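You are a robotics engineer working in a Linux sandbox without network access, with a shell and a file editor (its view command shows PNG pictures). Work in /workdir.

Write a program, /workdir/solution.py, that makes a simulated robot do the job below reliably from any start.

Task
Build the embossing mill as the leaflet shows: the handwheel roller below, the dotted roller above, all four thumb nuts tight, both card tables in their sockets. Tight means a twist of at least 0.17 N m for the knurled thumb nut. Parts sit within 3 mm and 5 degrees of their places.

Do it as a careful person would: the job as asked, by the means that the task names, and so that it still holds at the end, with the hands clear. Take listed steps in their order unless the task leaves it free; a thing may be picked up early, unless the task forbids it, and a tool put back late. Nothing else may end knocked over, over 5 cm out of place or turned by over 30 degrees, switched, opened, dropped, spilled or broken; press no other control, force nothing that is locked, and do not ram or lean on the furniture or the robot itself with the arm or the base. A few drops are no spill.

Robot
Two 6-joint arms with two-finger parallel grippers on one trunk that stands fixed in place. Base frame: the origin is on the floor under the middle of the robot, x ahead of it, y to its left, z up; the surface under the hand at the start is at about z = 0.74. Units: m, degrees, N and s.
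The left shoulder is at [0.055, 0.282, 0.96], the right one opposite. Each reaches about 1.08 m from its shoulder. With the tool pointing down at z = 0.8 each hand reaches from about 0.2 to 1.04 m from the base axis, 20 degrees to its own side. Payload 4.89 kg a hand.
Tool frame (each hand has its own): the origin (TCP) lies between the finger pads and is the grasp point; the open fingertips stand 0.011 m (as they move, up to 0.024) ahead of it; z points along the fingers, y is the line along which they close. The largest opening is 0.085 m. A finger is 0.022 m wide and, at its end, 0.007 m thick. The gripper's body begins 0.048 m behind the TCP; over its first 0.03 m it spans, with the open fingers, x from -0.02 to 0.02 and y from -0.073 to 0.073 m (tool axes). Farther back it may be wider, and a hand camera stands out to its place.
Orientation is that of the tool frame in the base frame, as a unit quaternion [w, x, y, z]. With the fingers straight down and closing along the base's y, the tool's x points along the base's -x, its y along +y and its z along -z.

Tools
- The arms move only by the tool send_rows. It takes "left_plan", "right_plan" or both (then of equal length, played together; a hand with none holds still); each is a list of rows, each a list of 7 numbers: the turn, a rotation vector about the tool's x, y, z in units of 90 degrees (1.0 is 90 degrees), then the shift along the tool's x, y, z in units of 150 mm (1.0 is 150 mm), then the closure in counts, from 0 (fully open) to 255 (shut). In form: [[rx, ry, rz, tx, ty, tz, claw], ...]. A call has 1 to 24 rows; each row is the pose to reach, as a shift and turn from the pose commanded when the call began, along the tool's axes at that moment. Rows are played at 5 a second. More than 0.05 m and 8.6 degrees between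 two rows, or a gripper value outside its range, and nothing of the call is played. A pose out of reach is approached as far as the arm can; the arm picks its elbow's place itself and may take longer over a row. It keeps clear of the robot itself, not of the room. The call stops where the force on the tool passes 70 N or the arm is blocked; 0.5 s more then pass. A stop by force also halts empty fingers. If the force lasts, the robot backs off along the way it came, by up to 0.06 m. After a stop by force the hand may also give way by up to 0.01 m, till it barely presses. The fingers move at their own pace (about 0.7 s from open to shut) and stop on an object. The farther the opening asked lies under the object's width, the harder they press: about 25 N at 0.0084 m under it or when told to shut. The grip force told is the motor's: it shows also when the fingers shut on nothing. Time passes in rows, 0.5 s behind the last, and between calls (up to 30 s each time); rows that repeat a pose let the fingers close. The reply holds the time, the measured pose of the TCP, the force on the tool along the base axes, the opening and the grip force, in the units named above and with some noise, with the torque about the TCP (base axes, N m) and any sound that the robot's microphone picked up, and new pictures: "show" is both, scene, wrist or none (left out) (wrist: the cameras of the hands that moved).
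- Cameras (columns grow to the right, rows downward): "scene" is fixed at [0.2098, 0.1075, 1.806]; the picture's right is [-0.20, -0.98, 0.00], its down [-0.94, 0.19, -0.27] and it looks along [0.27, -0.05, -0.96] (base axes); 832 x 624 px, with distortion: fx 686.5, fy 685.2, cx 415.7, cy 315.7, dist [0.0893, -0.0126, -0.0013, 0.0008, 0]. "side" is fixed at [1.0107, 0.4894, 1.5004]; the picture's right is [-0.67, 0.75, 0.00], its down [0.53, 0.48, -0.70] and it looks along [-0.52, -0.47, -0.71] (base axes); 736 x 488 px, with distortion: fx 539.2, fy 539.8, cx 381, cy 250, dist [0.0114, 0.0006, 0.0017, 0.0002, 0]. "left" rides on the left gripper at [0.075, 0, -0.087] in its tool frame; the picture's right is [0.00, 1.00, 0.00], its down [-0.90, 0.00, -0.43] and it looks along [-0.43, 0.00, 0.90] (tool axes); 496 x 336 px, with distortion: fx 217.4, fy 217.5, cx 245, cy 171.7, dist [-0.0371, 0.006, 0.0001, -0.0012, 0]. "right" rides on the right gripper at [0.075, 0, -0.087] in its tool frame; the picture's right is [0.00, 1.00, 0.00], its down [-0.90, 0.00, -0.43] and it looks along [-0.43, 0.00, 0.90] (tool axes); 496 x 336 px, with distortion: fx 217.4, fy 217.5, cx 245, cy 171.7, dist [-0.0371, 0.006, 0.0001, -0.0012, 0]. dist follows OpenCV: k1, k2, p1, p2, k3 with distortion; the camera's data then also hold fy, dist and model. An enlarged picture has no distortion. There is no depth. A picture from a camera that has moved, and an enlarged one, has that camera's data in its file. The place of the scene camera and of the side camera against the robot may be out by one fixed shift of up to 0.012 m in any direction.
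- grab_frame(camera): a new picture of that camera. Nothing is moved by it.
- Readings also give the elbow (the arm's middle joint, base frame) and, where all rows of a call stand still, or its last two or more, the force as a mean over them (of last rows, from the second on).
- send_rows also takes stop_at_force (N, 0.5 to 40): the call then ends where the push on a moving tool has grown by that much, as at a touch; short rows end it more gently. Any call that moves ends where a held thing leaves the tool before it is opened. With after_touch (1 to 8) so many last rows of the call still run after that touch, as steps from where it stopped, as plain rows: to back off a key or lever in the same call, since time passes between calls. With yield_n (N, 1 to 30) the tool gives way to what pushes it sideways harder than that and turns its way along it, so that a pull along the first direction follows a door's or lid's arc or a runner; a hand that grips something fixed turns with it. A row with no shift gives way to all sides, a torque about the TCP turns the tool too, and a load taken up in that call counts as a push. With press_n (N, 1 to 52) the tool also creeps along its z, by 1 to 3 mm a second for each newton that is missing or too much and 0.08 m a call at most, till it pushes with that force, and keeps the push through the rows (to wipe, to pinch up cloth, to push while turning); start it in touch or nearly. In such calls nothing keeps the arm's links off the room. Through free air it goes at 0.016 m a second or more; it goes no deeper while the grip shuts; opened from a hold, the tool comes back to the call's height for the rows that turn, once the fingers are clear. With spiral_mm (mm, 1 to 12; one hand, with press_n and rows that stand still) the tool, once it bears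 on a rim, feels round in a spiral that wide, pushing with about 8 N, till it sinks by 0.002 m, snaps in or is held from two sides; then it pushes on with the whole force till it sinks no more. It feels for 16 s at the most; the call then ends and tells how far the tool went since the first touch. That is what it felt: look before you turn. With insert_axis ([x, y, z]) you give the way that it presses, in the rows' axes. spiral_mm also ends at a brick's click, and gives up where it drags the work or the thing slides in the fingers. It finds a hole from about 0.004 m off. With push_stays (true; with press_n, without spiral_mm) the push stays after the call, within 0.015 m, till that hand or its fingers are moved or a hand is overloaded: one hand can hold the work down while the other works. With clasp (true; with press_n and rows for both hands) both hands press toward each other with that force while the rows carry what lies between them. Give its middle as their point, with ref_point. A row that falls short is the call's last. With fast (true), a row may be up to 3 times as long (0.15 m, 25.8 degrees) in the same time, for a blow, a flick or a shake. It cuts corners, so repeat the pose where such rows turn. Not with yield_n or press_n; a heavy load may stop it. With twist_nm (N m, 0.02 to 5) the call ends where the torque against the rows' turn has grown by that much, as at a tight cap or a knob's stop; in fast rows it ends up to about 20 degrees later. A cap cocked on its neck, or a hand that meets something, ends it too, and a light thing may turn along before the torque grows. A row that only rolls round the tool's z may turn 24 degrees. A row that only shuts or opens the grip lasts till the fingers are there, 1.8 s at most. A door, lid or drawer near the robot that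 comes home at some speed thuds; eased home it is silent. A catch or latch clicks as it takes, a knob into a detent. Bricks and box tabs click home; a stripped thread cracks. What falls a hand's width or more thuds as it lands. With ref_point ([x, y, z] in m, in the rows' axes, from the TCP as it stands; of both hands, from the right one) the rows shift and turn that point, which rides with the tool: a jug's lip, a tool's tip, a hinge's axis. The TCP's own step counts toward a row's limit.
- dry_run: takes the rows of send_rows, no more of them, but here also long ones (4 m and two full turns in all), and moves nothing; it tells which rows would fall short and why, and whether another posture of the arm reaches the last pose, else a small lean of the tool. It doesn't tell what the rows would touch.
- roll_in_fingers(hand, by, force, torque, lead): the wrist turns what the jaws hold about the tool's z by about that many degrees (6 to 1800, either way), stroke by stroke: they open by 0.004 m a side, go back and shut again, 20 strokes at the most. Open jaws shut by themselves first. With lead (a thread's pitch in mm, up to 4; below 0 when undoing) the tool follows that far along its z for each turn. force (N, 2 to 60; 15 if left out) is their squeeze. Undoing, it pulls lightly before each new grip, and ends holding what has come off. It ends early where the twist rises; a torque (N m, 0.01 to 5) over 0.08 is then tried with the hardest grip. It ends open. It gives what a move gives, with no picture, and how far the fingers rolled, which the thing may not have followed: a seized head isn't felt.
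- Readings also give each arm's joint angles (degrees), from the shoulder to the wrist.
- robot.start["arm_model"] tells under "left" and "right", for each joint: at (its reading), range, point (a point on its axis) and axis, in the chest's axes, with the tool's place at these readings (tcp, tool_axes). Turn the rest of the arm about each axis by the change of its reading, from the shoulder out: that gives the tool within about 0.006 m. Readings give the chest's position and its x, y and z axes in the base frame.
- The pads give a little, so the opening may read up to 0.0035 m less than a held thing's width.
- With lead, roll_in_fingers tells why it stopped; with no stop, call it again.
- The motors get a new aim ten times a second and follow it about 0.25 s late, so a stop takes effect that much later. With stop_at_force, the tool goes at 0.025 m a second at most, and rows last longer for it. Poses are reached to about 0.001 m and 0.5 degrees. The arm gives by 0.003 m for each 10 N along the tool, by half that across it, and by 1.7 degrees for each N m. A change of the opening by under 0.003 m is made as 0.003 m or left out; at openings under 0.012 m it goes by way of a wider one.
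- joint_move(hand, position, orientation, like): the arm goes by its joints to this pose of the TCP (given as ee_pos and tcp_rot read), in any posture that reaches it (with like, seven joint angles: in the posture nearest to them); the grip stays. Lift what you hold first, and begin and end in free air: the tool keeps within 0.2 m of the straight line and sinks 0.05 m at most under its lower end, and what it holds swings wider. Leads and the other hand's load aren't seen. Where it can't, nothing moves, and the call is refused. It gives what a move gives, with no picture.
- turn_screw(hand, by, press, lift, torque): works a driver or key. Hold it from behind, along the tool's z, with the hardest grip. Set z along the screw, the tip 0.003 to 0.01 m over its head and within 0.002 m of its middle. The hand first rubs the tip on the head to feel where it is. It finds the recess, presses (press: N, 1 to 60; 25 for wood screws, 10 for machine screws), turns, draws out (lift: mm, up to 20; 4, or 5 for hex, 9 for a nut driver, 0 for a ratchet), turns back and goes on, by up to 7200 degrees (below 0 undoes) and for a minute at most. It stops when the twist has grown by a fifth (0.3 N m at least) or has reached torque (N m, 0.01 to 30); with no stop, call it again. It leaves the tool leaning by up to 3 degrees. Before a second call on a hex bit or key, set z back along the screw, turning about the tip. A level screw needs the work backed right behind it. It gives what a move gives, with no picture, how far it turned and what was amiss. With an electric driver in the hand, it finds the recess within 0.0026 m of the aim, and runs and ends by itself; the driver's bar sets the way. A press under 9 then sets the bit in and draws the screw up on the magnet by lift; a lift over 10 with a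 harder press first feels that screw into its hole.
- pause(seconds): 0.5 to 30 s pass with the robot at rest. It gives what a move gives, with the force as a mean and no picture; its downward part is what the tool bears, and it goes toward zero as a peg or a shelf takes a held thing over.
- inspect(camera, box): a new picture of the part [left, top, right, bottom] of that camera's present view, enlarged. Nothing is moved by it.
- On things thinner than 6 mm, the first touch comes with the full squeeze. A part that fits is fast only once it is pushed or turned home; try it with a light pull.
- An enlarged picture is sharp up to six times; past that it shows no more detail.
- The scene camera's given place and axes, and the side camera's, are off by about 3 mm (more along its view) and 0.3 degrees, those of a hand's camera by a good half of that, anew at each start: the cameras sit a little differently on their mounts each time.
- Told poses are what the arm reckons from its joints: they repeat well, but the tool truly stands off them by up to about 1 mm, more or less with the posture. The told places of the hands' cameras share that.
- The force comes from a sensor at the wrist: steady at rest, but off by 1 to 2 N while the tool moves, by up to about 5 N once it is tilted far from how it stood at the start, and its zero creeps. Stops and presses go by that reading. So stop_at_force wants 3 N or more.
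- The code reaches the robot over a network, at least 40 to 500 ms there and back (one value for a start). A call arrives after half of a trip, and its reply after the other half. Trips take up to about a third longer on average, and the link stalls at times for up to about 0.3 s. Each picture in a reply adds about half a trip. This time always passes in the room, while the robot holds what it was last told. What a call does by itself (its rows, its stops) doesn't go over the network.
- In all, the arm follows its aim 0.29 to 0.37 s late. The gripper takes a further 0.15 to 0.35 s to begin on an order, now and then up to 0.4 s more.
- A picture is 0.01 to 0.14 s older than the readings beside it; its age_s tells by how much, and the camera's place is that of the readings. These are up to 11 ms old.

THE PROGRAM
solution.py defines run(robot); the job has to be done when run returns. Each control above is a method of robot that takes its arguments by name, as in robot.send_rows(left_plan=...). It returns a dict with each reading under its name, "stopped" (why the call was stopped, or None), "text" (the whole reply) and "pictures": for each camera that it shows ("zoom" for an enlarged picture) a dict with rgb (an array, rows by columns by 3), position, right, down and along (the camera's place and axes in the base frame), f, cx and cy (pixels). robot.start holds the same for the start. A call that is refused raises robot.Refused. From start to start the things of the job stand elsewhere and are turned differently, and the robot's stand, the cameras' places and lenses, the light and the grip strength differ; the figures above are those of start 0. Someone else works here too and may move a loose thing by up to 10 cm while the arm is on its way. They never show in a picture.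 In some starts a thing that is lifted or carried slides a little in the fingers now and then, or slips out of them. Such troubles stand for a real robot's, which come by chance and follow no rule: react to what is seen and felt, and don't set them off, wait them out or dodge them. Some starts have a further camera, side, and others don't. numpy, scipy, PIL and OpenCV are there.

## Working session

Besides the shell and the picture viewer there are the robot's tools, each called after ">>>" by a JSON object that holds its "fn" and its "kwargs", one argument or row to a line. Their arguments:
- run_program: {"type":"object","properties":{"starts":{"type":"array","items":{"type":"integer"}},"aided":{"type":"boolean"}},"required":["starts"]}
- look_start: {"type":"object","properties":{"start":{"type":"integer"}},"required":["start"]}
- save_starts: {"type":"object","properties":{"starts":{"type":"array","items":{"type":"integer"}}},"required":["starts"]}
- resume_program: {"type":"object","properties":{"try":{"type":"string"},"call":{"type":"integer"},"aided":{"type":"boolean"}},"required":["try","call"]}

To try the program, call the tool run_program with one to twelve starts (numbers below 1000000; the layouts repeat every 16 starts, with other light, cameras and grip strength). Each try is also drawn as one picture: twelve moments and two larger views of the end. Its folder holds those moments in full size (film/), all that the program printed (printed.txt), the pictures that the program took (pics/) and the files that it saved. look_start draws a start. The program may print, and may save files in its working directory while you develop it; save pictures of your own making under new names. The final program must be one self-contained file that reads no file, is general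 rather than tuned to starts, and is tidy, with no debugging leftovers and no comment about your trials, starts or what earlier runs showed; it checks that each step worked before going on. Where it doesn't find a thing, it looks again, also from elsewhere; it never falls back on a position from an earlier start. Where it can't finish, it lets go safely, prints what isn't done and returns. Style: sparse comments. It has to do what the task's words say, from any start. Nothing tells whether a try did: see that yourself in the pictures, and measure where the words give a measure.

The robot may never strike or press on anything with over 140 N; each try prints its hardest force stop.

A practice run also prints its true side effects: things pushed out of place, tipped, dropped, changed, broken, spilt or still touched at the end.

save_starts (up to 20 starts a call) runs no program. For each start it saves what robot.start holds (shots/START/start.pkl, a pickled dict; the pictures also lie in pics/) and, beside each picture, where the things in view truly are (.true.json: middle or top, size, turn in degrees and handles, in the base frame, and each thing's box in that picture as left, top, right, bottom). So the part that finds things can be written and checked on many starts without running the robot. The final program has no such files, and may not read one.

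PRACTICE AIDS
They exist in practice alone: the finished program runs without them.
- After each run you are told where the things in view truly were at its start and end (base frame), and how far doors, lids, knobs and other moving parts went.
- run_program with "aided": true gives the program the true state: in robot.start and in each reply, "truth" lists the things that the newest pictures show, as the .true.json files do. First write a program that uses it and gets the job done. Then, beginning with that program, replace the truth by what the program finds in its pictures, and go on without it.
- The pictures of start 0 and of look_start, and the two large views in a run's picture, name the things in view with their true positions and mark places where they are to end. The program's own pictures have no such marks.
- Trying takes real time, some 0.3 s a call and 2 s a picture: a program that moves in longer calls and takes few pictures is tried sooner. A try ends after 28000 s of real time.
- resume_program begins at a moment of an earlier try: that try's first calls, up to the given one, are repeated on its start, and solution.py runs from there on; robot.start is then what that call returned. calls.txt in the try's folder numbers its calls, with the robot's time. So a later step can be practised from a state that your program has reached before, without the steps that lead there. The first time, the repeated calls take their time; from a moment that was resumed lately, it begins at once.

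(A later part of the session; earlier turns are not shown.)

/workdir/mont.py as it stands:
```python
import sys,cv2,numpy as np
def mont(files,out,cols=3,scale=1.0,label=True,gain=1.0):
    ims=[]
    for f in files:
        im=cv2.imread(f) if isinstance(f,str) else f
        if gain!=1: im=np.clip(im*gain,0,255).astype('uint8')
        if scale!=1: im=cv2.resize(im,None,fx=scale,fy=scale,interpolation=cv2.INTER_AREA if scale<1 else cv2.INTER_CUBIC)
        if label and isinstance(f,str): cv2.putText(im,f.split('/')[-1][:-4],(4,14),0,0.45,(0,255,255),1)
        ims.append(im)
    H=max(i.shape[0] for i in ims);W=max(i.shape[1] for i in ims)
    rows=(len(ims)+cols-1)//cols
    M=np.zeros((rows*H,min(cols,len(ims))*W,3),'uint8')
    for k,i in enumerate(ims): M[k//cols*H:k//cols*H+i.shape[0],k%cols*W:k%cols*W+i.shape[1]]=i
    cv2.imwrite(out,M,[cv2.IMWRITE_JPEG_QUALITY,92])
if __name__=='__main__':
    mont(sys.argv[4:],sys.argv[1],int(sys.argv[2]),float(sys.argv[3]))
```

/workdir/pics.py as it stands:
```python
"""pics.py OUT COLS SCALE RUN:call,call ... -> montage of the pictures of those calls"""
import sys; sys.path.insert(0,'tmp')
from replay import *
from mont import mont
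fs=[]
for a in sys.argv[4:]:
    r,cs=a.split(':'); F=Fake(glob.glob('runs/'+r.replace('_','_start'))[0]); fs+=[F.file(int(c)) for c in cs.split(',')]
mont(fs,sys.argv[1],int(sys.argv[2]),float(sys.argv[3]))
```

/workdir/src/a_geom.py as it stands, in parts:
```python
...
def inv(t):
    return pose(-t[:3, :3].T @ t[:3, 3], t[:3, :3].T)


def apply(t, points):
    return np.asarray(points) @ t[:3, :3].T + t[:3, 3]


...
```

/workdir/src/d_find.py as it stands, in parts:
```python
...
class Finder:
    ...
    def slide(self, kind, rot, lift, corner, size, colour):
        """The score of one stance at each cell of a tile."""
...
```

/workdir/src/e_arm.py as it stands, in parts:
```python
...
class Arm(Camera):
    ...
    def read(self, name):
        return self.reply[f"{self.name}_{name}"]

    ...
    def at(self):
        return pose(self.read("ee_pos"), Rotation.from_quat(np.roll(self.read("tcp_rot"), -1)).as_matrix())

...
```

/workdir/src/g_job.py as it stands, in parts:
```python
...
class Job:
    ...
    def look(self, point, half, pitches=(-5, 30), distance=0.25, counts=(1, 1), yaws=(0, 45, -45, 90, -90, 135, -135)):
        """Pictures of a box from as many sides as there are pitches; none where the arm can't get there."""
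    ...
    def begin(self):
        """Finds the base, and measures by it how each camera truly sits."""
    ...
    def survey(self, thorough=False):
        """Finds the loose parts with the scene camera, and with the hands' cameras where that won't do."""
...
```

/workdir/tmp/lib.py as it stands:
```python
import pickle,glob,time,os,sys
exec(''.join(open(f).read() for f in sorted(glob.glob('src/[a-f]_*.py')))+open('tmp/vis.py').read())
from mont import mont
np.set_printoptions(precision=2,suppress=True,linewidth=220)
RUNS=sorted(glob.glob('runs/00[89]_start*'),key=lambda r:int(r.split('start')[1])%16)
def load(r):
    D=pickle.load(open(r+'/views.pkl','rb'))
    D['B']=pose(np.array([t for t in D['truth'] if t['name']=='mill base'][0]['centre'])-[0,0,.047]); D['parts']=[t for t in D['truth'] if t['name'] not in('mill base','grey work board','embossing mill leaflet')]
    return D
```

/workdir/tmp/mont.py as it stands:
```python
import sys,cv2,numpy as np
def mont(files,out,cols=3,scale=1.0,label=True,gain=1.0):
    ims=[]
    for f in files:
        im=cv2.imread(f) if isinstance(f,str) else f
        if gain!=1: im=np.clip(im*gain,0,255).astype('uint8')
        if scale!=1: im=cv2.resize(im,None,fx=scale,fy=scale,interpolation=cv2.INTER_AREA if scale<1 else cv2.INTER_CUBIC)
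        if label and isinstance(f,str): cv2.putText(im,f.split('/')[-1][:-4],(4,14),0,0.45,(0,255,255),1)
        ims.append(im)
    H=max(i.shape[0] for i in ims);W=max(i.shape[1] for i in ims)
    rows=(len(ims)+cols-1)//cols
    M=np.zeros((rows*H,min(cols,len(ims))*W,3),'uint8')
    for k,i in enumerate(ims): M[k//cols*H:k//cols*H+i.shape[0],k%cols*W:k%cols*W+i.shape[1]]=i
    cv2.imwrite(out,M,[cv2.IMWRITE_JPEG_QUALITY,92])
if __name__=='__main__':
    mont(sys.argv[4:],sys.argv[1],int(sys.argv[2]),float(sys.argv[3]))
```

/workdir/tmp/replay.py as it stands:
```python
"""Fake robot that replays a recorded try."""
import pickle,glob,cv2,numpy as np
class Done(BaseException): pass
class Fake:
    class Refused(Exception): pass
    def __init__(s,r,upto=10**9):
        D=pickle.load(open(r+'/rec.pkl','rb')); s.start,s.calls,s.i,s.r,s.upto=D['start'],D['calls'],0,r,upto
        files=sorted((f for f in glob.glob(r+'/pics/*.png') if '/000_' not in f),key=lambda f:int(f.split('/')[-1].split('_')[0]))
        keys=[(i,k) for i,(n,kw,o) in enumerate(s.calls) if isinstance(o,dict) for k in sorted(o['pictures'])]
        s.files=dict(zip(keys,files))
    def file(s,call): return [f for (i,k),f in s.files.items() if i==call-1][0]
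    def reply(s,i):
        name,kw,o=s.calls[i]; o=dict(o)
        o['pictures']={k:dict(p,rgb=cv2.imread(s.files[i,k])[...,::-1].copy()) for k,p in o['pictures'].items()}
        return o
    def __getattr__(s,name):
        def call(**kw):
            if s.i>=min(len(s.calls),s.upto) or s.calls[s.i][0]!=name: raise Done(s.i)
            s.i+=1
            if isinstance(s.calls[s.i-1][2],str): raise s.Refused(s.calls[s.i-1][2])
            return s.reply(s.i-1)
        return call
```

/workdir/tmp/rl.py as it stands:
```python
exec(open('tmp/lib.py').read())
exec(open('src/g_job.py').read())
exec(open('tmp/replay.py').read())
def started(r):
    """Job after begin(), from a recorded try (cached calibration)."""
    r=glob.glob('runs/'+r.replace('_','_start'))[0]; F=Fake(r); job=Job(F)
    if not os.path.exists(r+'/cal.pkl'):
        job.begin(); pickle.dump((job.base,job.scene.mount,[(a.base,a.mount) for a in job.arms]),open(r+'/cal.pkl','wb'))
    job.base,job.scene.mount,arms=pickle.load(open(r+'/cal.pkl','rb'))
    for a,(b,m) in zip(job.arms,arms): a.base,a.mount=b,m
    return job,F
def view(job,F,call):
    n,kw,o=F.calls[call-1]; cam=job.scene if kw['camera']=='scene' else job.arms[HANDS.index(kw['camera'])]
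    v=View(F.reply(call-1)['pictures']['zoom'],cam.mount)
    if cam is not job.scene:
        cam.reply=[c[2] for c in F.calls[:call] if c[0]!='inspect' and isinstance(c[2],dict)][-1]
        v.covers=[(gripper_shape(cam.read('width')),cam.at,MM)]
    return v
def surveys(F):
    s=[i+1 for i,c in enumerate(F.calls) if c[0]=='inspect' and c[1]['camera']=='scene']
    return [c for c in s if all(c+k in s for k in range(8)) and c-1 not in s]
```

View /workdir/tmp/a.jpg

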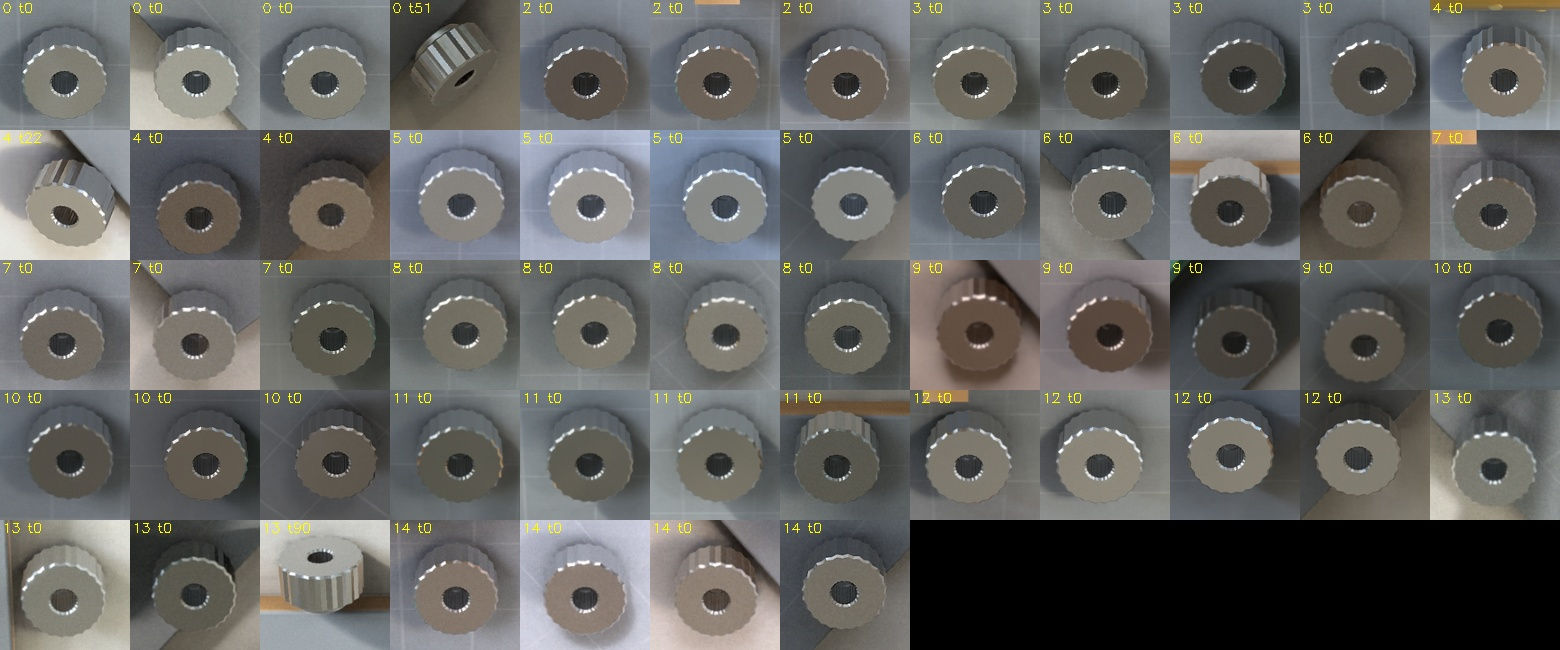

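```bash
cd /workdir && echo 165; grep -n "identified\|= plan\|TROUBLE [pif]\|held thing\|      <thumb\|fit pick\|= lower\|  search\|examine <" runs/014_start165/log.txt | awk -F: '$1>718' | grep -v "= examine" | cut -c1-150 | head -90
```

```text
165
730: 524   1876   examine <thumb nut [  -7.3 -302.3   10.9] z[ 1.9 56.7  8.2] h-91.1 s0.47>
733: 529   1881      identified <thumb nut [ -17.  -290.3    4.6] z[-26.8  -2.2  50.6] h-175.3 s0.15>
735: 529   1881   TROUBLE fit_one the thumb nut isn't where it seemed to be
737: 529   1881  search thumb nut 3
742: 541   1891       <thumb nut [  92.4 -247.7    6.8] z[-5.6 -0.5 57. ] h89.9 s0.48>
744: 541   1891   examine <thumb nut [  92.4 -247.7    6.8] z[-5.6 -0.5 57. ] h89.9 s0.48>
747: 546   1912      identified <thumb nut [  91.  -245.     7.4] z[-0.  -0.  57.3] h89.9 s0.36>
749: 546   1912   TROUBLE fit_one the thumb nut isn't where it seemed to be
751: 546   1912  search thumb nut 4
761: 583   1955       <thumb nut [ -11.5 -100.6   10.8] z[-0.  57.3  0.5] h-109.0 s0.43>
764: 584   1988   examine <thumb nut [ -11.9 -100.9   11.8] z[-0.2 57.3  0.6] h-101.2 s0.43>
767: 589   1993      identified <thumb nut [ -6.  -84.5  71.3] z[  0.7 -57.3  -0. ] h53.6 s0.30>
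769: 589   1993   TROUBLE fit_one the thumb nut isn't where it seemed to be
771: 589   1993  search thumb nut 5
781: 626   2037       <thumb nut [-200.2  322.8   10.8] z[  0.5 -57.2   2.9] h90.1 s0.45>
783: 626   2037   examine <thumb nut [-200.2  322.8   10.8] z[  0.5 -57.2   2.9] h90.1 s0.45>
786: 631   2074      identified <thumb nut [-203.4  301.2    9.6] z[57.3 -0.4 -1.8] h-179.7 s0.52>
789: 632   2074   = plan <cost 35 w22/38 at[ -0.  -20.8  17.3] tilt45 goal [-27.9 -70.4  92.5] z[ 0.  -0.  57.3] h-0.1> cpu 0.6
793: 635   2082      fit pick s0.16 d[ 0.6 -1.2  0.2] a0.4
794: 635   2082    TROUBLE pick the thumb nut has moved
795: 635   2082   TROUBLE fit_one the thumb nut has moved
797: 635   2082  search thumb nut 6
808: 673   2122       <thumb nut [-202.   321.8   10.9] z[ 0.2 57.2 -3.7] h90.6 s0.41>
811: 674   2155   examine <thumb nut [-200.7  322.6    9.3] z[ 0.4 57.2 -3.7] h91.5 s0.41>
814: 679   2161      identified <thumb nut [-202.7  310.7    9.7] z[ -0.1 -56.6   9.2] h-89.6 s0.28>
816: 679   2161   TROUBLE fit_one the thumb nut isn't where it seemed to be
818: 679   2161  search thumb nut 7
828: 716   2207       <thumb nut [  22.4 -101.2   10.8] z[ 1.6 57.3  1. ] h-93.1 s0.37>
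829: 716   2207   search_mill thumb nut
832: 723   2243      identified <thumb nut [-40.8  90.3  37.1] z[ -5.9 -23.5  51.9] h-104.1 s0.30>
834: 723   2243    examine <card table [ -26.7 -360.8   23.5] z[-4.1 -2.  57.1] h88.9 s0.59>
837: 728   2259       identified <card table [ -26.9 -356.7   23.6] z[-0.  -0.  57.3] h88.1 s0.55>
841: 729   2259     = plan <cost 4 w50/66 at[ 0.   0.  20.7] tilt0 goal [-20.  200.   25.5] z[-0.  -0.  57.3] h0.0> cpu 0.1
845: 732   2269        fit pick s0.50 d[ 0.3 -0.1 -0.1] a0.3
870: 753   2294       <thumb nut [  92.5 -247.8    6.8] z[-6.4  0.4 56.9] h90.1 s0.48>
872: 753   2294   examine <thumb nut [  92.5 -247.8    6.8] z[-6.4  0.4 56.9] h90.1 s0.48>
875: 758   2312      identified <thumb nut [  90.9 -245.1    6.9] z[-0.  -0.  57.3] h21.9 s0.41>
878: 759   2312   = plan <cost 2 w22/38 at[ 1.3  4.8 20.9] tilt0 goal [-27.9 -70.4  92.5] z[ 0.  -0.  57.3] h14.9> cpu 0.3
882: 762   2322      fit pick s0.63 d[ 0.2  0.4 -0.1] a0.0
913: 774   2339    = lower True cpu 0.0
931: 787   2512   examine <card table [-22.8 203.2  22.2] z[-0.4 -0.1 57.3] h179.4 s0.57>
934: 792   2518      identified <card table [-22.8 199.6  23.4] z[-0.1  0.  57.3] h179.5 s0.61>
937: 793   2518   = plan <cost 15 w5/20 at[ 14.  -54.   35.6] tilt0 goal [42.3 -0.1 41.5] z[ 0.  -0.  57.3] h89.8> cpu 2.0
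941: 796   2529      fit pick s0.51 d[0.3 0.  0.2] a0.0
973: 809   2553    = lower False cpu 0.0
1001: 819   2581    = lower False cpu 0.1
1028: 828   2598    = lower False cpu 0.0
1030: 829   2599    TROUBLE insert the card table doesn't go into its place
1031: 829   2599   TROUBLE fit_one the card table doesn't go into its place
1034: 830   2599   = plan <cost 3 w5/0 at[ 29.8 -53.7  24.1] tilt12 goal [ -20.  -240.    25.5] z[-0.1  0.  57.3] h119.9> cpu 0.1
1042: 836   2612  search card table 1
1050: 850   2619   examine <card table [ -17.7 -240.1   24.9] z[-3.4 -5.1 57. ] h120.4 s0.62>
1053: 855   2637      identified <card table [ -17.3 -237.7   23.6] z[-0.  -0.  57.3] h119.4 s0.54>
1056: 856   2637   = plan <cost 13 w5/20 at[ 14.  -54.   35.6] tilt0 goal [42.  -0.3 41.5] z[ 0.  -0.  57.3] h89.7> cpu 2.8
1060: 859   2647      fit pick s0.52 d[-0.2  0.2 -0. ] a0.0
1091: 871   2666    = lower True cpu 0.0
1101: 877   2674   examine <card table [  7.9 350.5  23.6] z[ 0.2 -0.2 57.3] h172.8 s0.51>
1104: 882   2679      identified <card table [  8.4 345.5  24. ] z[-0.1  0.  57.3] h172.6 s0.61>
1107: 883   2679   = plan <cost 14 w5/20 at[-14.   54.   35.6] tilt0 goal [-41.7   0.2  41.5] z[ 0.  -0.  57.3] h89.8> cpu 1.8
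1111: 886   2690      fit pick s0.61 d[ 0.   0.2 -0.4] a0.1
1142: 898   2710    = lower True cpu 0.0
```

```bash
cd /workdir && echo 164; grep -n -B12 -A16 "TROUBLE fit_one" runs/014_start164/log.txt | grep -v "   - send" | cut -c1-170 | head -40; echo 174;  grep -n -B6 -A14 "no spacer block" runs/014_start174/log.txt | cut -c1-170 | head -50
```

```text
164
610- 377   1184    - roll l 0 {'by': 1200, 'force': 15, 'torque': 0.25, 'lead': 1.0} [ 28.5  69.6 110. ] z[  0.2   0.7 -57.3] h-80.1 w32.8 g0 [ 0.2 -1.2  0.4]  fingers ro
611- 378   1218    - roll l 0 {'by': 1200, 'force': 15, 'torque': 0.25, 'lead': 1.0} [ 28.6  69.5 109.6] z[ -0.2   0.9 -57.3] h65.5 w33.5 g0 [ 0.2 -0.9  0.4] the twist at
615- 381   1222   seen_in_place thumb nut [28.  70.  86.5]
616- 382   1222      fit seen_in_place s0.71 d[ 0.3 -0.4 -0.9] a2.0
617- 382   1222   = seen_in_place True cpu 0.1
618- 382   1222  fit_one thumb nut 0.0000
619- 382   1222   examine <thumb nut [-200.   322.4   10.9] z[-0.3 57.1 -5.2] h88.6 s0.45>
621- 383   1227   examine <thumb nut [-203.   321.8   11.1] z[-0.4 57.1 -5.3] h88.5 s0.45>
622: 383   1227   TROUBLE fit_one there is no way to take the thumb nut
623- 383   1227  clear_hand
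624- 383   1227  search thumb nut 1
625- 385   1227   survey
626- 393   1227       <card table [-35.3 231.9  23.7] z[-1.2  1.9 57.3] h-120.8 s0.67>
627- 393   1227       <card table [-205.  -235.    23.6] z[ 0.6 -0.7 57.3] h179.0 s0.60>
628- 393   1227       <thumb nut [114.3 347.8   0.2] z[17.4  1.2 54.6] h90.0 s0.41>
629- 393   1227  fit_one thumb nut 0.0000
630- 393   1227   examine <thumb nut [117.4 347.3   0.3] z[17.4  1.1 54.6] h89.8 s0.41>
633- 398   1254      identified <thumb nut [116.7 345.6   0. ] z[17.3  1.5 54.6] h5.0 s0.51>
634- 398   1254   = examine <thumb nut [116.7 345.6   0. ] z[17.3  1.5 54.6] h5.0 s0.51> cpu 2.6
635- 398   1254   plan thumb nut [116.7 345.6   0. ] z[17.3  1.5 54.6] h5.0 . . 0.0000
636- 399   1254   = plan <cost 5 w22/38 at[-0.  -0.  20.2] tilt15 goal [-27.7  69.8  92.5] z[ 0.  -0.  57.3] h0.0> cpu 2.4
637- 399   1254   pick <thumb nut [116.7 345.6   0. ] z[17.3  1.5 54.6] h5.0 s0.51> <cost 5 w22/38 at[-0.  -0.  20.2] tilt15 goal [-27.7  69.8  92.5] z[ 0.  -0.  57.3] h0
174
282- 231    464   - send r 2  [ 36.  -70.6 132.2] z[ -9.5   0.1 -56.5] h89.9 w29.7 g0 [0.9 1.6 0.2] 
283- 232    465   - send r 2  [ 36.  -70.6 132. ] z[ -9.5   0.1 -56.5] h89.9 w29.7 g0 [0.8 1.4 0.3] 
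284- 232    465   seen_in_place spacer block [  0. -70.  51.]
285- 233    465      fit seen_in_place s0.71 d[-0.4 -0.3  0.8] a1.1
286- 233    465   = seen_in_place True cpu 0.1
287- 233    465  fit_one spacer block 0.0000
288: 233    465   TROUBLE fit_one no spacer block is to be seen
289- 233    465  clear_hand
290- 233    465  search spacer block 1
291- 234    469   - send r 13  [ 279.2 -380.6  351. ] z[ -0.3   0.2 -57.3] h89.7 w29.7 g0 [ 0.4  0.9 -0.2] 
292- 236    469   survey
293- 246    494    - send r 11  [  10.2 -101.   289.5] z[-11.9  -0.3 -56.1] h90.1 w85.1 g0 [ 0.8  1.3 -0.3] 
294- 252    497    - send r 8  [  11.3 -350.6  290. ] z[-11.9   0.5 -56.1] h90.0 w85.1 g0 [ 1.1  1.8 -0.4] 
295- 257    501    - send r 8  [ 279.6 -379.8  350.7] z[ -0.1  -0.3 -57.3] h90.2 w85.1 g0 [ 0.3  0.7 -0.7] 
296- 259    505    - send l 14  [  8.1  99.3 289.2] z[-11.8   0.1 -56.1] h89.8 w84.8 g0 [ 0.6  0.9 -1.5] 
297- 265    508    - send l 8  [  9.4 348.5 290.8] z[-12.    0.2 -56. ] h89.9 w84.8 g0 [ 0.1  0.2 -1.2] 
298- 269    508       <card table [ 15.1 324.8  24. ] z[ 2.1 -0.3 57.3] h-180.0 s0.70>
299- 269    508       <card table [   6.5 -302.5   23.6] z[ 0.4 -0.7 57.3] h-144.4 s0.63>
300- 269    508       <spacer block [ 28.3 160.8  13.2] z[-0.4  0.9 57.3] h127.8 s0.68>
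301- 269    508       <bearing cap [-144.3    8.4    8.4] z[ 0.6  0.1 57.3] h92.3 s0.61>
302- 269    508       <bearing cap [-18.6 408.7   2.8] z[ 4.1 56.6  7.8] h-76.5 s0.44>
```

```bash
cd /workdir && python3 pics.py tmp/a.jpg 4 0.8 014_165:527,529,544,546,629,631,756,758,800,802,805,806 2>&1 | head; sed -n '941,1030p' runs/014_start165/log.txt | grep -v "= feel\|feel_load$" | cut -c1-210 | head -80;  sed -n '719,730p' runs/014_start165/log.txt | cut -c1-150;  grep -n "<thumb" runs/014_start165/log.txt | head -12 | cut -c1-150
```

```text
Traceback (most recent call last):
  File "/workdir/pics.py", line 7, in <module>
    r,cs=a.split(':'); F=Fake(glob.glob('runs/'+r.replace('_','_start'))[0]); fs+=[F.file(int(c)) for c in cs.split(',')]
                                                                                   ~~~~~~^^^^^^^^
  File "/workdir/tmp/replay.py", line 11, in file
    def file(s,call): return [f for (i,k),f in s.files.items() if i==call-1][0]
                             ~~~~~~~~~~~~~~~~~~~~~~~~~~~~~~~~~~~~~~~~~~~~~~~^^^
IndexError: list index out of range
 796   2529      fit pick s0.51 d[0.3 0.  0.2] a0.0
 797   2532    - send l 10 {'stop_at_force': 6} [ 31.6 212.9  59. ] z[  0.1  -0.2 -57.3] h179.6 w20.3 g0 [ 1.1 -0.1 -0.4] 
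 798   2533    - send l 1  [ 31.6 212.9  59. ] z[  0.1  -0.2 -57.3] h179.6 w4.8 g19 [ 1.3  0.2 -0.3] 
 799   2535    - send l 5 {'stop_at_force': 18} [ 31.4 213.   73.7] z[  0.2  -0.  -57.3] h179.6 w4.8 g20 [ 1.1 -0.1 -1.5] 
 799   2535   insert [42.   0.  41.5]
 800   2537    - send l 5  [ 31.8 213.3 166.7] z[  0.2  -0.  -57.3] h179.6 w4.8 g19 [ 1.5  0.  -1.2] 
 801   2540    - send l 13  [ 55.3 -54.  166. ] z[ -0.1  -0.3 -57.3] h89.8 w5.1 g19 [ 1.2  0.3 -1.1] 
 801   2540    aim [42.   0.  41.5]
 802   2540        fit feel_load s0.23 d[-2.1 -0.3 -0.4] a2.4
 802   2540        fit feel_load s0.38 d[-1.4 -0.2 -3.8] a6.9
 802   2540        fit feel_load s0.39 d[-1.4 -0.1 -4.2] a6.6
 802   2540        fit feel_load s0.45 d[-0.4  0.2 -3.9] a12.3
 802   2540        held [13.9 54.2 39.2] [  2.2 167.6  -0.1]
 803   2540    = aim [ 62.3 -55.2  77.6] z[-12.2   0.2 -56. ] h88.3 cpu 0.2
 803   2540       drift [-0.1 -0.4] -0.22 [0.74, 167.57]
 804   2543    - send l 9  [ 62.6 -54.7  94.1] z[-12.6   0.3 -55.9] h88.6 w5.1 g19 [0.5 0.  1.2] 
 804   2543    aim [42.   0.  41.5]
 805   2543        fit feel_load s0.44 d[ 1.3 -0.3 -0.1] a2.6
 805   2543        fit feel_load s0.56 d[-3.1 -0.7  0.9] a3.0
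 805   2543        fit feel_load s0.53 d[-3.2  0.   2.1] a3.1
 805   2543        fit feel_load s0.45 d[-4.2  0.1  4.8] a3.6
 805   2543        held [17.2 53.5 39. ] [  1.5 165.    1.8]
 806   2543    = aim [ 67.2 -55.1  74.1] z[-14.8   1.4 -55.3] h88.6 cpu 0.2
 806   2543       drift [-0.2 -0.3] -0.19 [0.72, 174.58]
 807   2545    - send l 2  [ 66.1 -55.1  86.1] z[-14.8   1.4 -55.3] h88.7 w5.1 g19 [ 0.3  0.7 -2. ] 
 807   2545    lower 0.8227 3
 808   2547     - send l 14 {'stop_at_force': 4} [ 66.4 -55.3  82.3] z[-14.8   1.3 -55.3] h88.9 w5.1 g19 [ 0.   0.6 -1.4] stopped in row 7 (left hand): the force on the tool changed by as much as was asked; the
 809   2553     - send l 2 {'press_n': 5, 'spiral_mm': 3} [ 64.4 -55.5  81.4] z[-13.7   1.1 -55.6] h89.1 w5.1 g19 [ 1.2 -0.3 -0.3] stopped in row 2 (left hand): it sank and bears again, or is held from two side
 809   2553    = lower False cpu 0.0
 810   2554    - send l 3  [ 64.  -55.3  89.4] z[-13.8   1.4 -55.6] h88.6 w5.1 g19 [-0.4  3.3 -2.8] 
 810   2554    aim [42.   0.  41.5]
 811   2554        fit feel_load s0.48 d[-0.7 -0.6 -0.9] a1.2
 811   2554        fit feel_load s0.58 d[-0.6  0.2  5. ] a0.8
 811   2554        fit feel_load s0.58 d[-0.6  0.2  5. ] a0.7
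 811   2554        fit feel_load s0.58 d[-0.6  0.2  5. ] a0.8
 811   2554        held [19.  53.7 34.4] [  1.6 165.5   1. ]
 812   2554    = aim [ 67.7 -55.1  70. ] z[-14.3   0.9 -55.5] h88.6 cpu 0.3
 812   2554       drift [ 0.  -0.3] -0.21 [0.69, 174.02]
 813   2556    - send l 2  [ 65.9 -55.8  86.7] z[-14.6   0.8 -55.4] h89.0 w5.1 g19 [-4.1  1.6 -0.8] 
 813   2556    aim [42.   0.  41.5]
 814   2556        fit feel_load s0.49 d[-1.2 -0.4  1.7] a0.9
 814   2556        fit feel_load s0.58 d[-1.2  0.   3.9] a0.9
 814   2556        fit feel_load s0.58 d[-1.2  0.   3.9] a0.9
 814   2556        fit feel_load s0.58 d[-1.2  0.1  3.9] a1.0
 814   2556        held [20.5 53.3 33.1] [  1.  165.    2.1]
 815   2556    = aim [ 69.3 -54.9  67.5] z[-14.8   1.6 -55.3] h88.9 cpu 0.2
 815   2556       drift [ 0.  -0.3] -0.24 [0.75, 174.36]
 816   2558    - send l 2  [ 68.4 -56.2  82.1] z[-14.9   1.4 -55.3] h88.9 w5.1 g19 [-7.6 -1.2  4.5] 
 816   2558    lower 0.8161 4
 817   2559     - send l 17 {'stop_at_force': 4} [ 68.4 -56.2  82.2] z[-14.9   1.6 -55.3] h88.8 w5.1 g19 [-0.1  0.8 -1.3] stopped in row 3 (left hand): the force on the tool changed by as much as was asked; the
 818   2577     - send l 2 {'press_n': 5, 'spiral_mm': 4} [ 68.4 -58.7  80.2] z[-15.3   2.2 -55.2] h89.0 w5.1 g19 [-1.8  2.1  2.8]  the left tool went since the first touch: [0.0002, -0.0027, -0.0021]
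 819   2581     - send l 2 {'press_n': 5, 'spiral_mm': 4} [ 68.1 -58.6  80.4] z[-14.8   1.9 -55.3] h89.0 w5.6 g19 [ 0.2  0.6 -0.4] stopped in row 2 (left hand): it sank and bears again, or is held from two side
 819   2581    = lower False cpu 0.1
 820   2582    - send l 2  [ 67.7 -58.3  83.2] z[-14.8   2.  -55.3] h88.8 w5.1 g19 [-0.1  2.4 -2.2] 
 820   2582    aim [42.   0.  41.5]
 821   2582        fit feel_load s0.29 d[ 1.2 -0.2 -0.8] a1.2
 821   2582        fit feel_load s0.51 d[-1.7  1.4  6.9] a3.6
 821   2582        fit feel_load s0.48 d[ 5.7 -0.1  6.9] a2.0
 821   2582        fit feel_load s0.47 d[-2.2  0.2  7.5] a4.0
 821   2582        held [24.  54.8 26.9] [  1.6 164.6  -3.2]
 822   2582    = aim [ 71.  -54.9  63.5] z[-15.2  -1.9 -55.2] h88.9 cpu 0.2
 822   2582       drift [-0.2 -0.2] -0.25 [0.75, 167.64]
 823   2584    - send l 2  [ 69.3 -56.5  81. ] z[-15.5  -2.3 -55.1] h89.4 w5.6 g20 [-7.1  0.1  3.3] 
 823   2584    aim [42.   0.  41.5]
 824   2584        fit feel_load s0.44 d[-1.4 -0.7 -0.7] a3.6
 824   2584        fit feel_load s0.49 d[-0.5  1.3  6.1] a3.5
 824   2584        fit feel_load s0.45 d[-0.4  1.1  8.2] a0.9
 824   2584        fit feel_load s0.50 d[-0.8  1.6  7.8] a5.7
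 824   2584        held [25.1 54.2 28. ] [  1.1 168.2  -2.8]
 825   2584    = aim [ 71.5 -54.1  66.2] z[-11.7  -1.8 -56.1] h89.2 cpu 0.3
 825   2584       drift [ 0.  -0.1] -0.26 [0.74, 166.42]
 826   2586    - send l 2  [ 69.6 -55.6  81.2] z[-12.   -2.1 -56. ] h89.2 w5.6 g20 [-10.   -3.5   8.2] 
 826   2586    lower 0.8147 5
 827   2587     - send l 17 {'stop_at_force': 4} [ 69.9 -55.6  81.3] z[-11.9  -1.8 -56. ] h89.2 w5.6 g20 [-0.9  2.5  0.4] stopped in row 4 (left hand): the force on the tool changed by as much as was asked; the
 828   2598     - send l 2 {'press_n': 5, 'spiral_mm': 5} [ 67.8 -56.   81.7] z[-11.1  -1.4 -56.2] h88.9 w5.6 g19 [ 0.6  0.9 -0.3] stopped in row 2 (left hand): it sank and bears again, or is held from two side
 828   2598    = lower False cpu 0.0
 829   2599    - send l 2  [ 67.8 -56.   81.7] z[-11.1  -1.4 -56.2] h88.9 w5.6 g20 [-0.5  0.8 -0.2] 
 829   2599    TROUBLE insert the card table doesn't go into its place
 517   1833    - send l 9 {'stop_at_force': 6} [ 27.7  70.  107.5] z[  0.2   0.2 -57.3] h89.6 w30.7 g0 [ 0.9 -0.2  0. ] 
 518   1865    - roll l 0 {'by': 1200, 'force': 15, 'torque': 0.25, 'lead': 0.1} [ 30.2  70.7 107.6] z[  0.1  -0.3 -57.3] h-45.7 w33.9 g0 [ 0.8  0.  -
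 519   1866    - send l 1  [ 30.2  70.7 107.6] z[  0.1  -0.3 -57.3] h-45.7 w42.9 g0 [ 0.7 -0.1 -0.4] 
 520   1868    - send l 4  [ 29.7  70.8 142.4] z[  0.1  -0.3 -57.3] h-45.7 w42.9 g0 [ 0.8 -0.4 -0.7] 
 521   1869   - send l 2  [ 29.7  70.8 142.3] z[  0.1  -0.3 -57.3] h-45.7 w42.9 g0 [ 0.9 -0.1 -0.8] 
 521   1869   seen_in_place thumb nut [28.  70.  86.5]
 522   1869      fit seen_in_place s0.70 d[0.6 0.8 1.2] a1.1
 522   1869   = seen_in_place True cpu 0.1
 522   1869  fit_one thumb nut 4.0000
 523   1874   - send l 20  [127.6 361.4 278.4] z[  0.4  -0.2 -57.3] h44.2 w42.9 g0 [ 0.6 -0.4 -0.8] 
 524   1876   - send l 7  [180.5 519.8 351.5] z[  0.2  -0.3 -57.3] h89.8 w42.9 g0 [ 0.8  0.4 -0.6] 
 524   1876   examine <thumb nut [  -7.3 -302.3   10.9] z[ 1.9 56.7  8.2] h-91.1 s0.47>
32:  68     98      <thumb nut [-198.9  -52.8    7.1] z[ -8.  -11.4  55.6] h90.6 s0.58>
33:  68     98      <thumb nut [-101.   335.4    7. ] z[11.7 -3.9 56. ] h89.9 s0.58>
34:  68     98      <thumb nut [-195.2   59.     6.6] z[ 0.4  2.1 57.3] h90.0 s0.55>
35:  68     98      <thumb nut [  92.3 -248.     6.8] z[-5.2  3.5 57. ] h90.0 s0.47>
479: 303    533   examine <thumb nut [-197.6  -54.2    7.7] z[ 0.5  1.8 57.3] h88.3 s0.58>
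482: 308    538      identified <thumb nut [-197.2  -53.4    6.9] z[-0.  -0.  57.3] h178.9 s0.44>
483: 308    538   = examine <thumb nut [-197.2  -53.4    6.9] z[-0.  -0.  57.3] h178.9 s0.44> cpu 6.9
486: 309    538   pick <thumb nut [-197.2  -53.4    6.9] z[-0.  -0.  57.3] h178.9 s0.44> <cost 0 w22/38 at[-0.  -0.  20.9] tilt0 goal [ 28.  -70.2  92
539: 338    812   examine <thumb nut [-98.8 337.5   6.3] z[ 0.3 -2.1 57.3] h90.0 s0.58>
542: 343    816      identified <thumb nut [-98.3 336.2   6.5] z[-0.1  0.  57.3] h-179.6 s0.48>
543: 343    816   = examine <thumb nut [-98.3 336.2   6.5] z[-0.1  0.  57.3] h-179.6 s0.48> cpu 4.3
546: 344    816   pick <thumb nut [-98.3 336.2   6.5] z[-0.1  0.  57.3] h-179.6 s0.48> <cost 1 w22/38 at[-0.  -0.  20.9] tilt0 goal [-27.9  70.1  92.5
```

View /workdir/tmp/a.jpg

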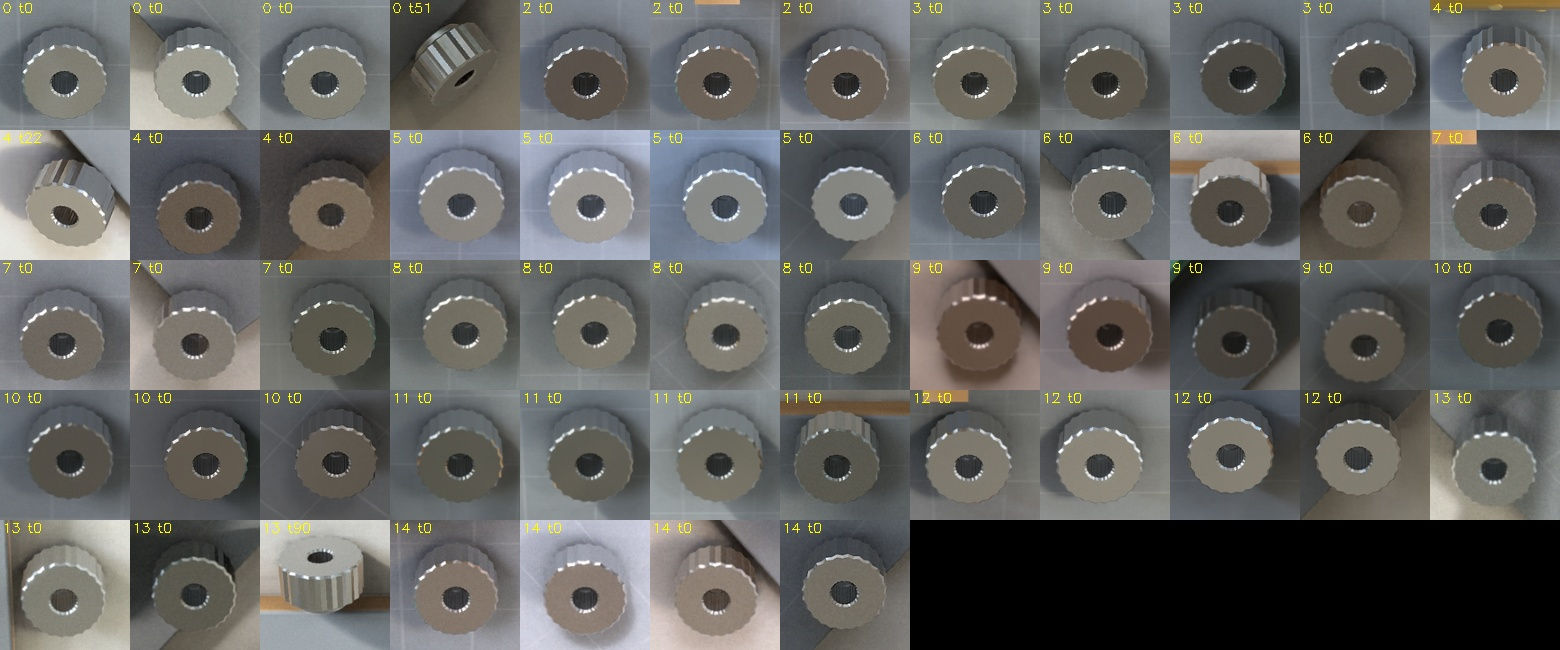

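```bash
cd /workdir && python3 pics.py tmp/a.jpg 4 0.8 014_165:527,529,544,546,629,631,796,802,805,811,821,861 2>&1 | tail -1; grep -n -A25 "856   2637   pick" runs/014_start165/log.txt | grep "fit\|held" | cut -c1-120
```

```text
IndexError: list index out of range
1060- 859   2647      fit pick s0.52 d[-0.2  0.2 -0. ] a0.0
1069- 865   2657        fit feel_load s0.50 d[ 0.  -0.4  0.3] a1.0
1070- 865   2657        fit feel_load s0.50 d[ 0.1 -0.4  0.3] a0.9
1071- 865   2657        fit feel_load s0.49 d[ 0.1 -0.4  0.2] a0.9
1072- 865   2657        fit feel_load s0.50 d[ 0.  -0.5  0.4] a0.9
1074- 865   2657        held [14.2 54.  35.6] [  -0.1 -179.2   -0.1]
1080- 868   2660        fit feel_load s0.42 d[-0.  -0.   0.2] a0.4
1081- 868   2660        fit feel_load s0.41 d[ 0.1  0.1 -0.1] a0.2
1082- 868   2660        fit feel_load s0.41 d[ 0.1  0.1 -0.1] a0.2
```

```bash
cd /workdir && python3 pics.py tmp/a.jpg 4 0.8 014_165:527,529,544,546,629,631,796,802,805,811,821,865 2>&1 | tail -1
```

```text
(no output)
```

View /workdir/tmp/a.jpg

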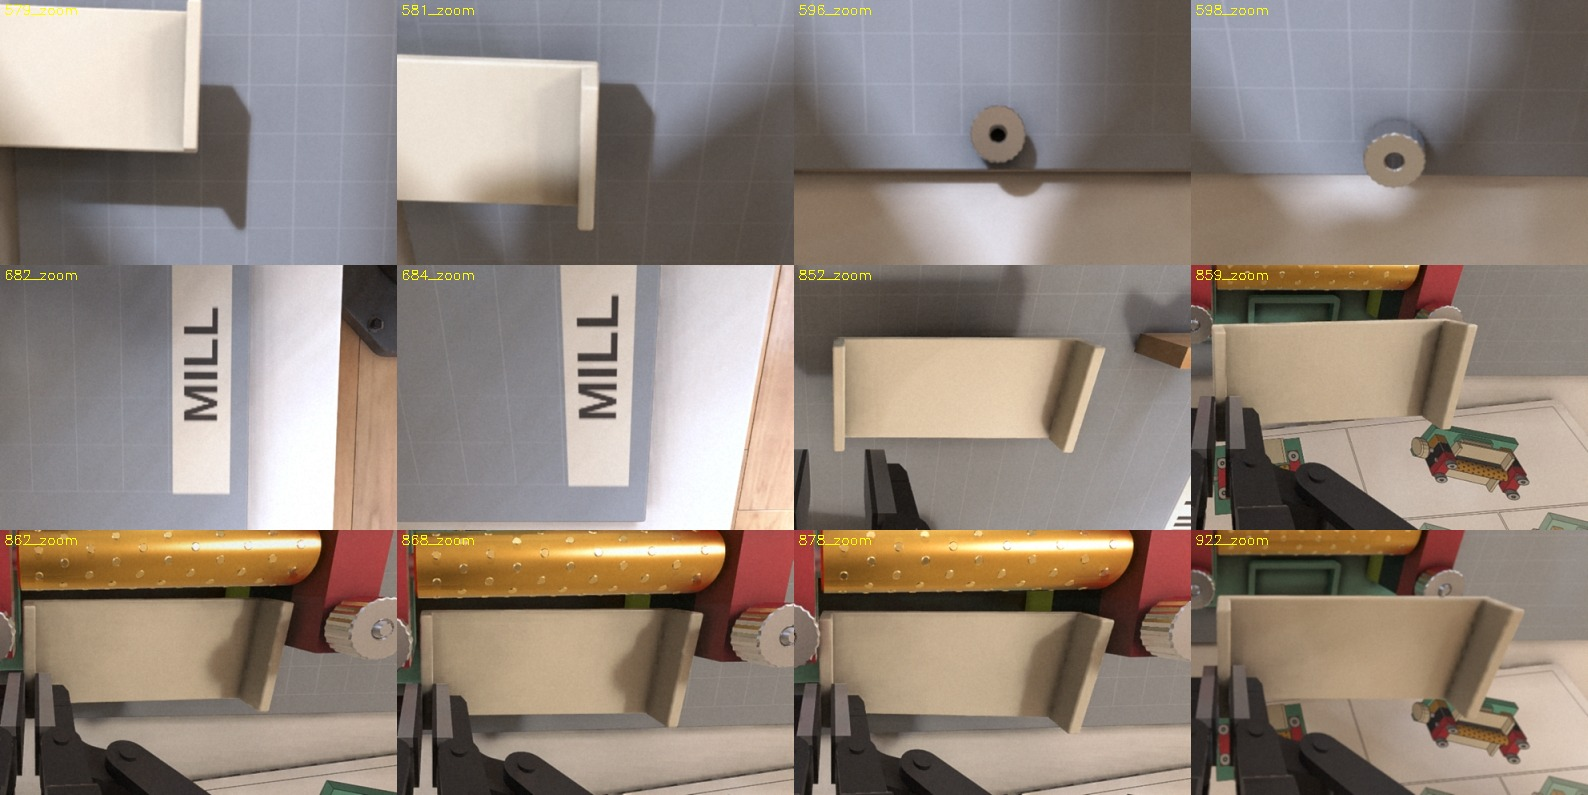

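```bash
cd /workdir && grep -h -- "- dry" runs/014_*/log.txt | cut -c13-200 | sed 's/^ *//' | sort | uniq -c | sort -rn | head -20; grep -n -B1 -A2 -- "- dry" runs/014_start164/log.txt | cut -c1-200 | head -20; cat tmp/replay.py; cat > tmp/t25.py <<'E'
import resource
exec(open('tmp/rl.py').read())
F=Fake('runs/014_start160'); print(resource.getrusage(0).ru_maxrss//1000)
job=Job(F); job.begin(); print(resource.getrusage(0).ru_maxrss//1000); t0=time.process_time()
job.survey(); print(resource.getrusage(0).ru_maxrss//1000,time.process_time()-t0)
for p in job.loose: print(p.kind.name,apply(inv(job.arm.board),p.at[:3,3])*1000,round(p.score,2))
E
python3 tmp/t25.py 2>&1 | tail -20
```

```text
      1 - dry right hand would fall short: row 2, 3 (row 2: the arm would meet the other arm; short by 0.016 m and 4.0 degrees; another posture 
"""Fake robot that replays a recorded try."""
import pickle,glob,cv2,numpy as np
class Done(BaseException): pass
class Fake:
    class Refused(Exception): pass
    def __init__(s,r,upto=10**9):
        D=pickle.load(open(r+'/rec.pkl','rb')); s.start,s.calls,s.i,s.r,s.upto=D['start'],D['calls'],0,r,upto
        files=sorted((f for f in glob.glob(r+'/pics/*.png') if '/000_' not in f),key=lambda f:int(f.split('/')[-1].split('_')[0]))
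        keys=[(i,k) for i,(n,kw,o) in enumerate(s.calls) if isinstance(o,dict) for k in sorted(o['pictures'])]
        s.files=dict(zip(keys,files))
    def file(s,call): return [f for (i,k),f in s.files.items() if i==call-1][0]
    def reply(s,i):
        name,kw,o=s.calls[i]; o=dict(o)
        o['pictures']={k:dict(p,rgb=cv2.imread(s.files[i,k])[...,::-1].copy()) for k,p in o['pictures'].items()}
        return o
    def __getattr__(s,name):
        def call(**kw):
            if s.i>=min(len(s.calls),s.upto) or s.calls[s.i][0]!=name: raise Done(s.i)
            s.i+=1
            if isinstance(s.calls[s.i-1][2],str): raise s.Refused(s.calls[s.i-1][2])
            return s.reply(s.i-1)
        return call
103
263
768 23.652243043000002
handwheel roller [-145.21 -115.11   27.01] 0.46
dotted roller [-145.73  115.39   22.95] 0.47
card table [  53.81 -296.61   23.94] 0.71
card table [ 40.56 376.86  23.38] 0.62
lower block [ -41.92 -393.77    5.82] 0.61
lower block [ 95.   -17.64  10.99] 0.56
spacer block [ 10.88 173.23  13.32] 0.67
spacer block [-195.4     0.09   13.04] 0.61
bearing cap [-129.25 -264.71   10.71] 0.69
bearing cap [-43.04 339.43   8.06] 0.61
thumb nut [-15.32 259.29   7.  ] 0.56
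thumb nut [-72.72 152.73   6.98] 0.54
thumb nut [ 112.07 -247.26    1.15] 0.48
thumb nut [101.27 237.38   6.62] 0.47
```

```bash
cd /workdir
sed -n '519,527p' runs/014_start165/log.txt | cut -c1-150; python3 - <<'E'
import pickle,numpy as np
D=pickle.load(open('runs/014_start165/rec.pkl','rb')); print(D['start']['arm_model']['left']['range'])
for c in (329,330,368): o=D['calls'][c-1][2]; print(D['calls'][c-1][0],{k:v for k,v in o.items() if 'torque' in k or 'joint' in k}); 
print(o['text'][-300:])
E
cat > solution.py <<'E'
import numpy as np
np.set_printoptions(precision=3, suppress=True, linewidth=200)
def run(robot):
    h = 'right'; o = robot.start; f = open('log.txt', 'w')
    def send(rows, tag, **kw):
        nonlocal o
        o = robot.send_rows(**{h + '_plan': [[0, 0, a / 90, 0, 0, z / 150, c] for a, z, c in rows]}, **kw)
        print(tag, o['clock'], np.array(o[h + '_ee_pos']) * 1000, 'j', o[h + '_joint angles'][-1], 'w', o[h + '_width'], o[h + '_finger_force'], np.array(o[h + '_force']), np.array(o[h + '_ft_torque']), (o['stopped'] or '')[:120], file=f, flush=True)
    j = lambda: o[h + '_joint angles'][-1]
    OPEN, SHUT = 163, 225
    def sweep(a, step): 
        n = int(abs(a) / step) + 1
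        return [a * (i + 1) / n for i in range(n)]
    j0 = j(); send([(10, 0, OPEN)] * 2, 'sign'); s = np.sign(j() - j0); total = 0
    def back():
        a = (-150 * s - j()) * s
        send([(0, 0, OPEN)] + [(x, 0, OPEN) for x in sweep(a, 23.5)] + [(a, 0, OPEN)] * 2, 'back'); send([(0, 0, SHUT)], 'shut')
    for k in range(7):
        back(); j0 = j()
        send([(x, x / 360, SHUT) for x in sweep(295, 23.5)], 'turn', twist_nm=0.15); total += abs(j() - j0)
        print('total', total, file=f)
        if o['stopped']: break
    back()
    for k in range(40):
        step = 10 if abs(o[h + '_ft_torque'][2]) < 0.05 else 4
        send([(step, 0, SHUT)] * 2, 'fine')
    back(); send([(x, 0, SHUT) for x in sweep(120, 6)], 'slow', twist_nm=0.2)
    back(); send([(x, 0, SHUT) for x in sweep(280, 23)], 'quick', twist_nm=0.15)
    back(); send([(x, 0, 255) for x in sweep(40, 3)], 'slow255')
    send([(0, 0, 255)] * 4, 'hold')
    send([(0, 0, OPEN)], 'open'); send([(0, 0, SHUT)], 'shut')
    for k in range(12): send([(-1.5 if k < 5 else -6, 0, SHUT)] * 2, 'undo')
E
```

```text
 324    565     - send r 13 {'stop_at_force': 4} [ 27.3 -70.7 112.9] z[  1.2   0.4 -57.3] h90.1 w22.1 g20 [0.3 0.3 0.6] stopped in row 13 (right hand)
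 324    565    = lower True cpu 0.0
 325    566    - send r 1  [ 27.3 -70.7 112.8] z[  1.2   0.5 -57.3] h90.1 w31.2 g0 [0.1 0.  0.4] 
 326    568    - send r 4  [ 26.2 -71.1 148.1] z[  1.2   0.4 -57.3] h90.1 w31.2 g0 [ 0.2  0.4 -1.1] 
 326    568   tighten [ 28.  -70.   86.5]
 327    569    - send r 2  [ 28.6 -70.1 145.9] z[  0.4   0.  -57.3] h90.1 w30.7 g0 [-0.1  0.1 -0.2] 
 328    569      fit tighten s0.61 d[ 0.3 -0.1  0.6] a0.0
 329    572    - send r 8 {'stop_at_force': 6} [ 28.  -69.8 114.5] z[ -0.4   0.3 -57.3] h90.1 w30.7 g0 [-0.1  0.1 -0.1] 
 330    634    - roll r 0 {'by': 1200, 'force': 15, 'torque': 0.25, 'lead': 1.0} [ 28.  -70.9 112.1] z[ -0.2   0.7 -57.3] h-39.7 w33.9 g0 [ 0.   0.4 -
[[-170.0, 170.0], [-95.0, 112.0], [0.0, 0.0], [2.0, 164.0], [-66.0, 273.0], [-170.0, 170.0], [-175.0, 175.0]]
send_rows {'left_ft_torque': [0.01, 0.01, -0.03], 'left_joint angles': [-22.1, 29.7, 0.0, 58.4, 88.1, 90.0, -22.4], 'right_ft_torque': [0.01, -0.04, 0.0], 'right_joint angles': [23.8, 33.1, 0.0, 89.6, 122.4, 89.7, 23.7], "right joints allow a turn about the tool's z of": [150.0, -190.0]}
roll_in_fingers {'left_ft_torque': [-0.01, 0.0, -0.04], 'left_joint angles': [-22.1, 29.7, 0.0, 58.4, 88.1, 90.0, -22.4], 'right_ft_torque': [-0.05, -0.03, 0.01], 'right_joint angles': [23.6, 33.0, 0.0, 90.2, 123.3, 89.3, 153.3]}
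roll_in_fingers {'left_ft_torque': [0.07, 0.05, -0.02], 'left_joint angles': [18.9, 23.2, 0.0, 106.3, 129.0, 90.3, -75.5], 'right_ft_torque': [-0.01, 0.03, 0.05], 'right_joint angles': [-4.4, 28.2, 0.0, 60.7, 89.0, 89.9, -4.7]}
0.0
right_joint angles: [-4.4, 28.2, 0.0, 60.7, 89.0, 89.9, -4.7]
right_elbow: [0.261, -0.4281, 1.3351]
chest position: [0.0, 0.0, 0.96]
chest axes: [[1.0, 0.0, 0.0], [0.0, 1.0, 0.0], [0.0, 0.0, 1.0]]
fingers rolled: 404.0
strokes: 7
stopped: it turns too hard, or the strokes slip, at about 0.22 N m
```

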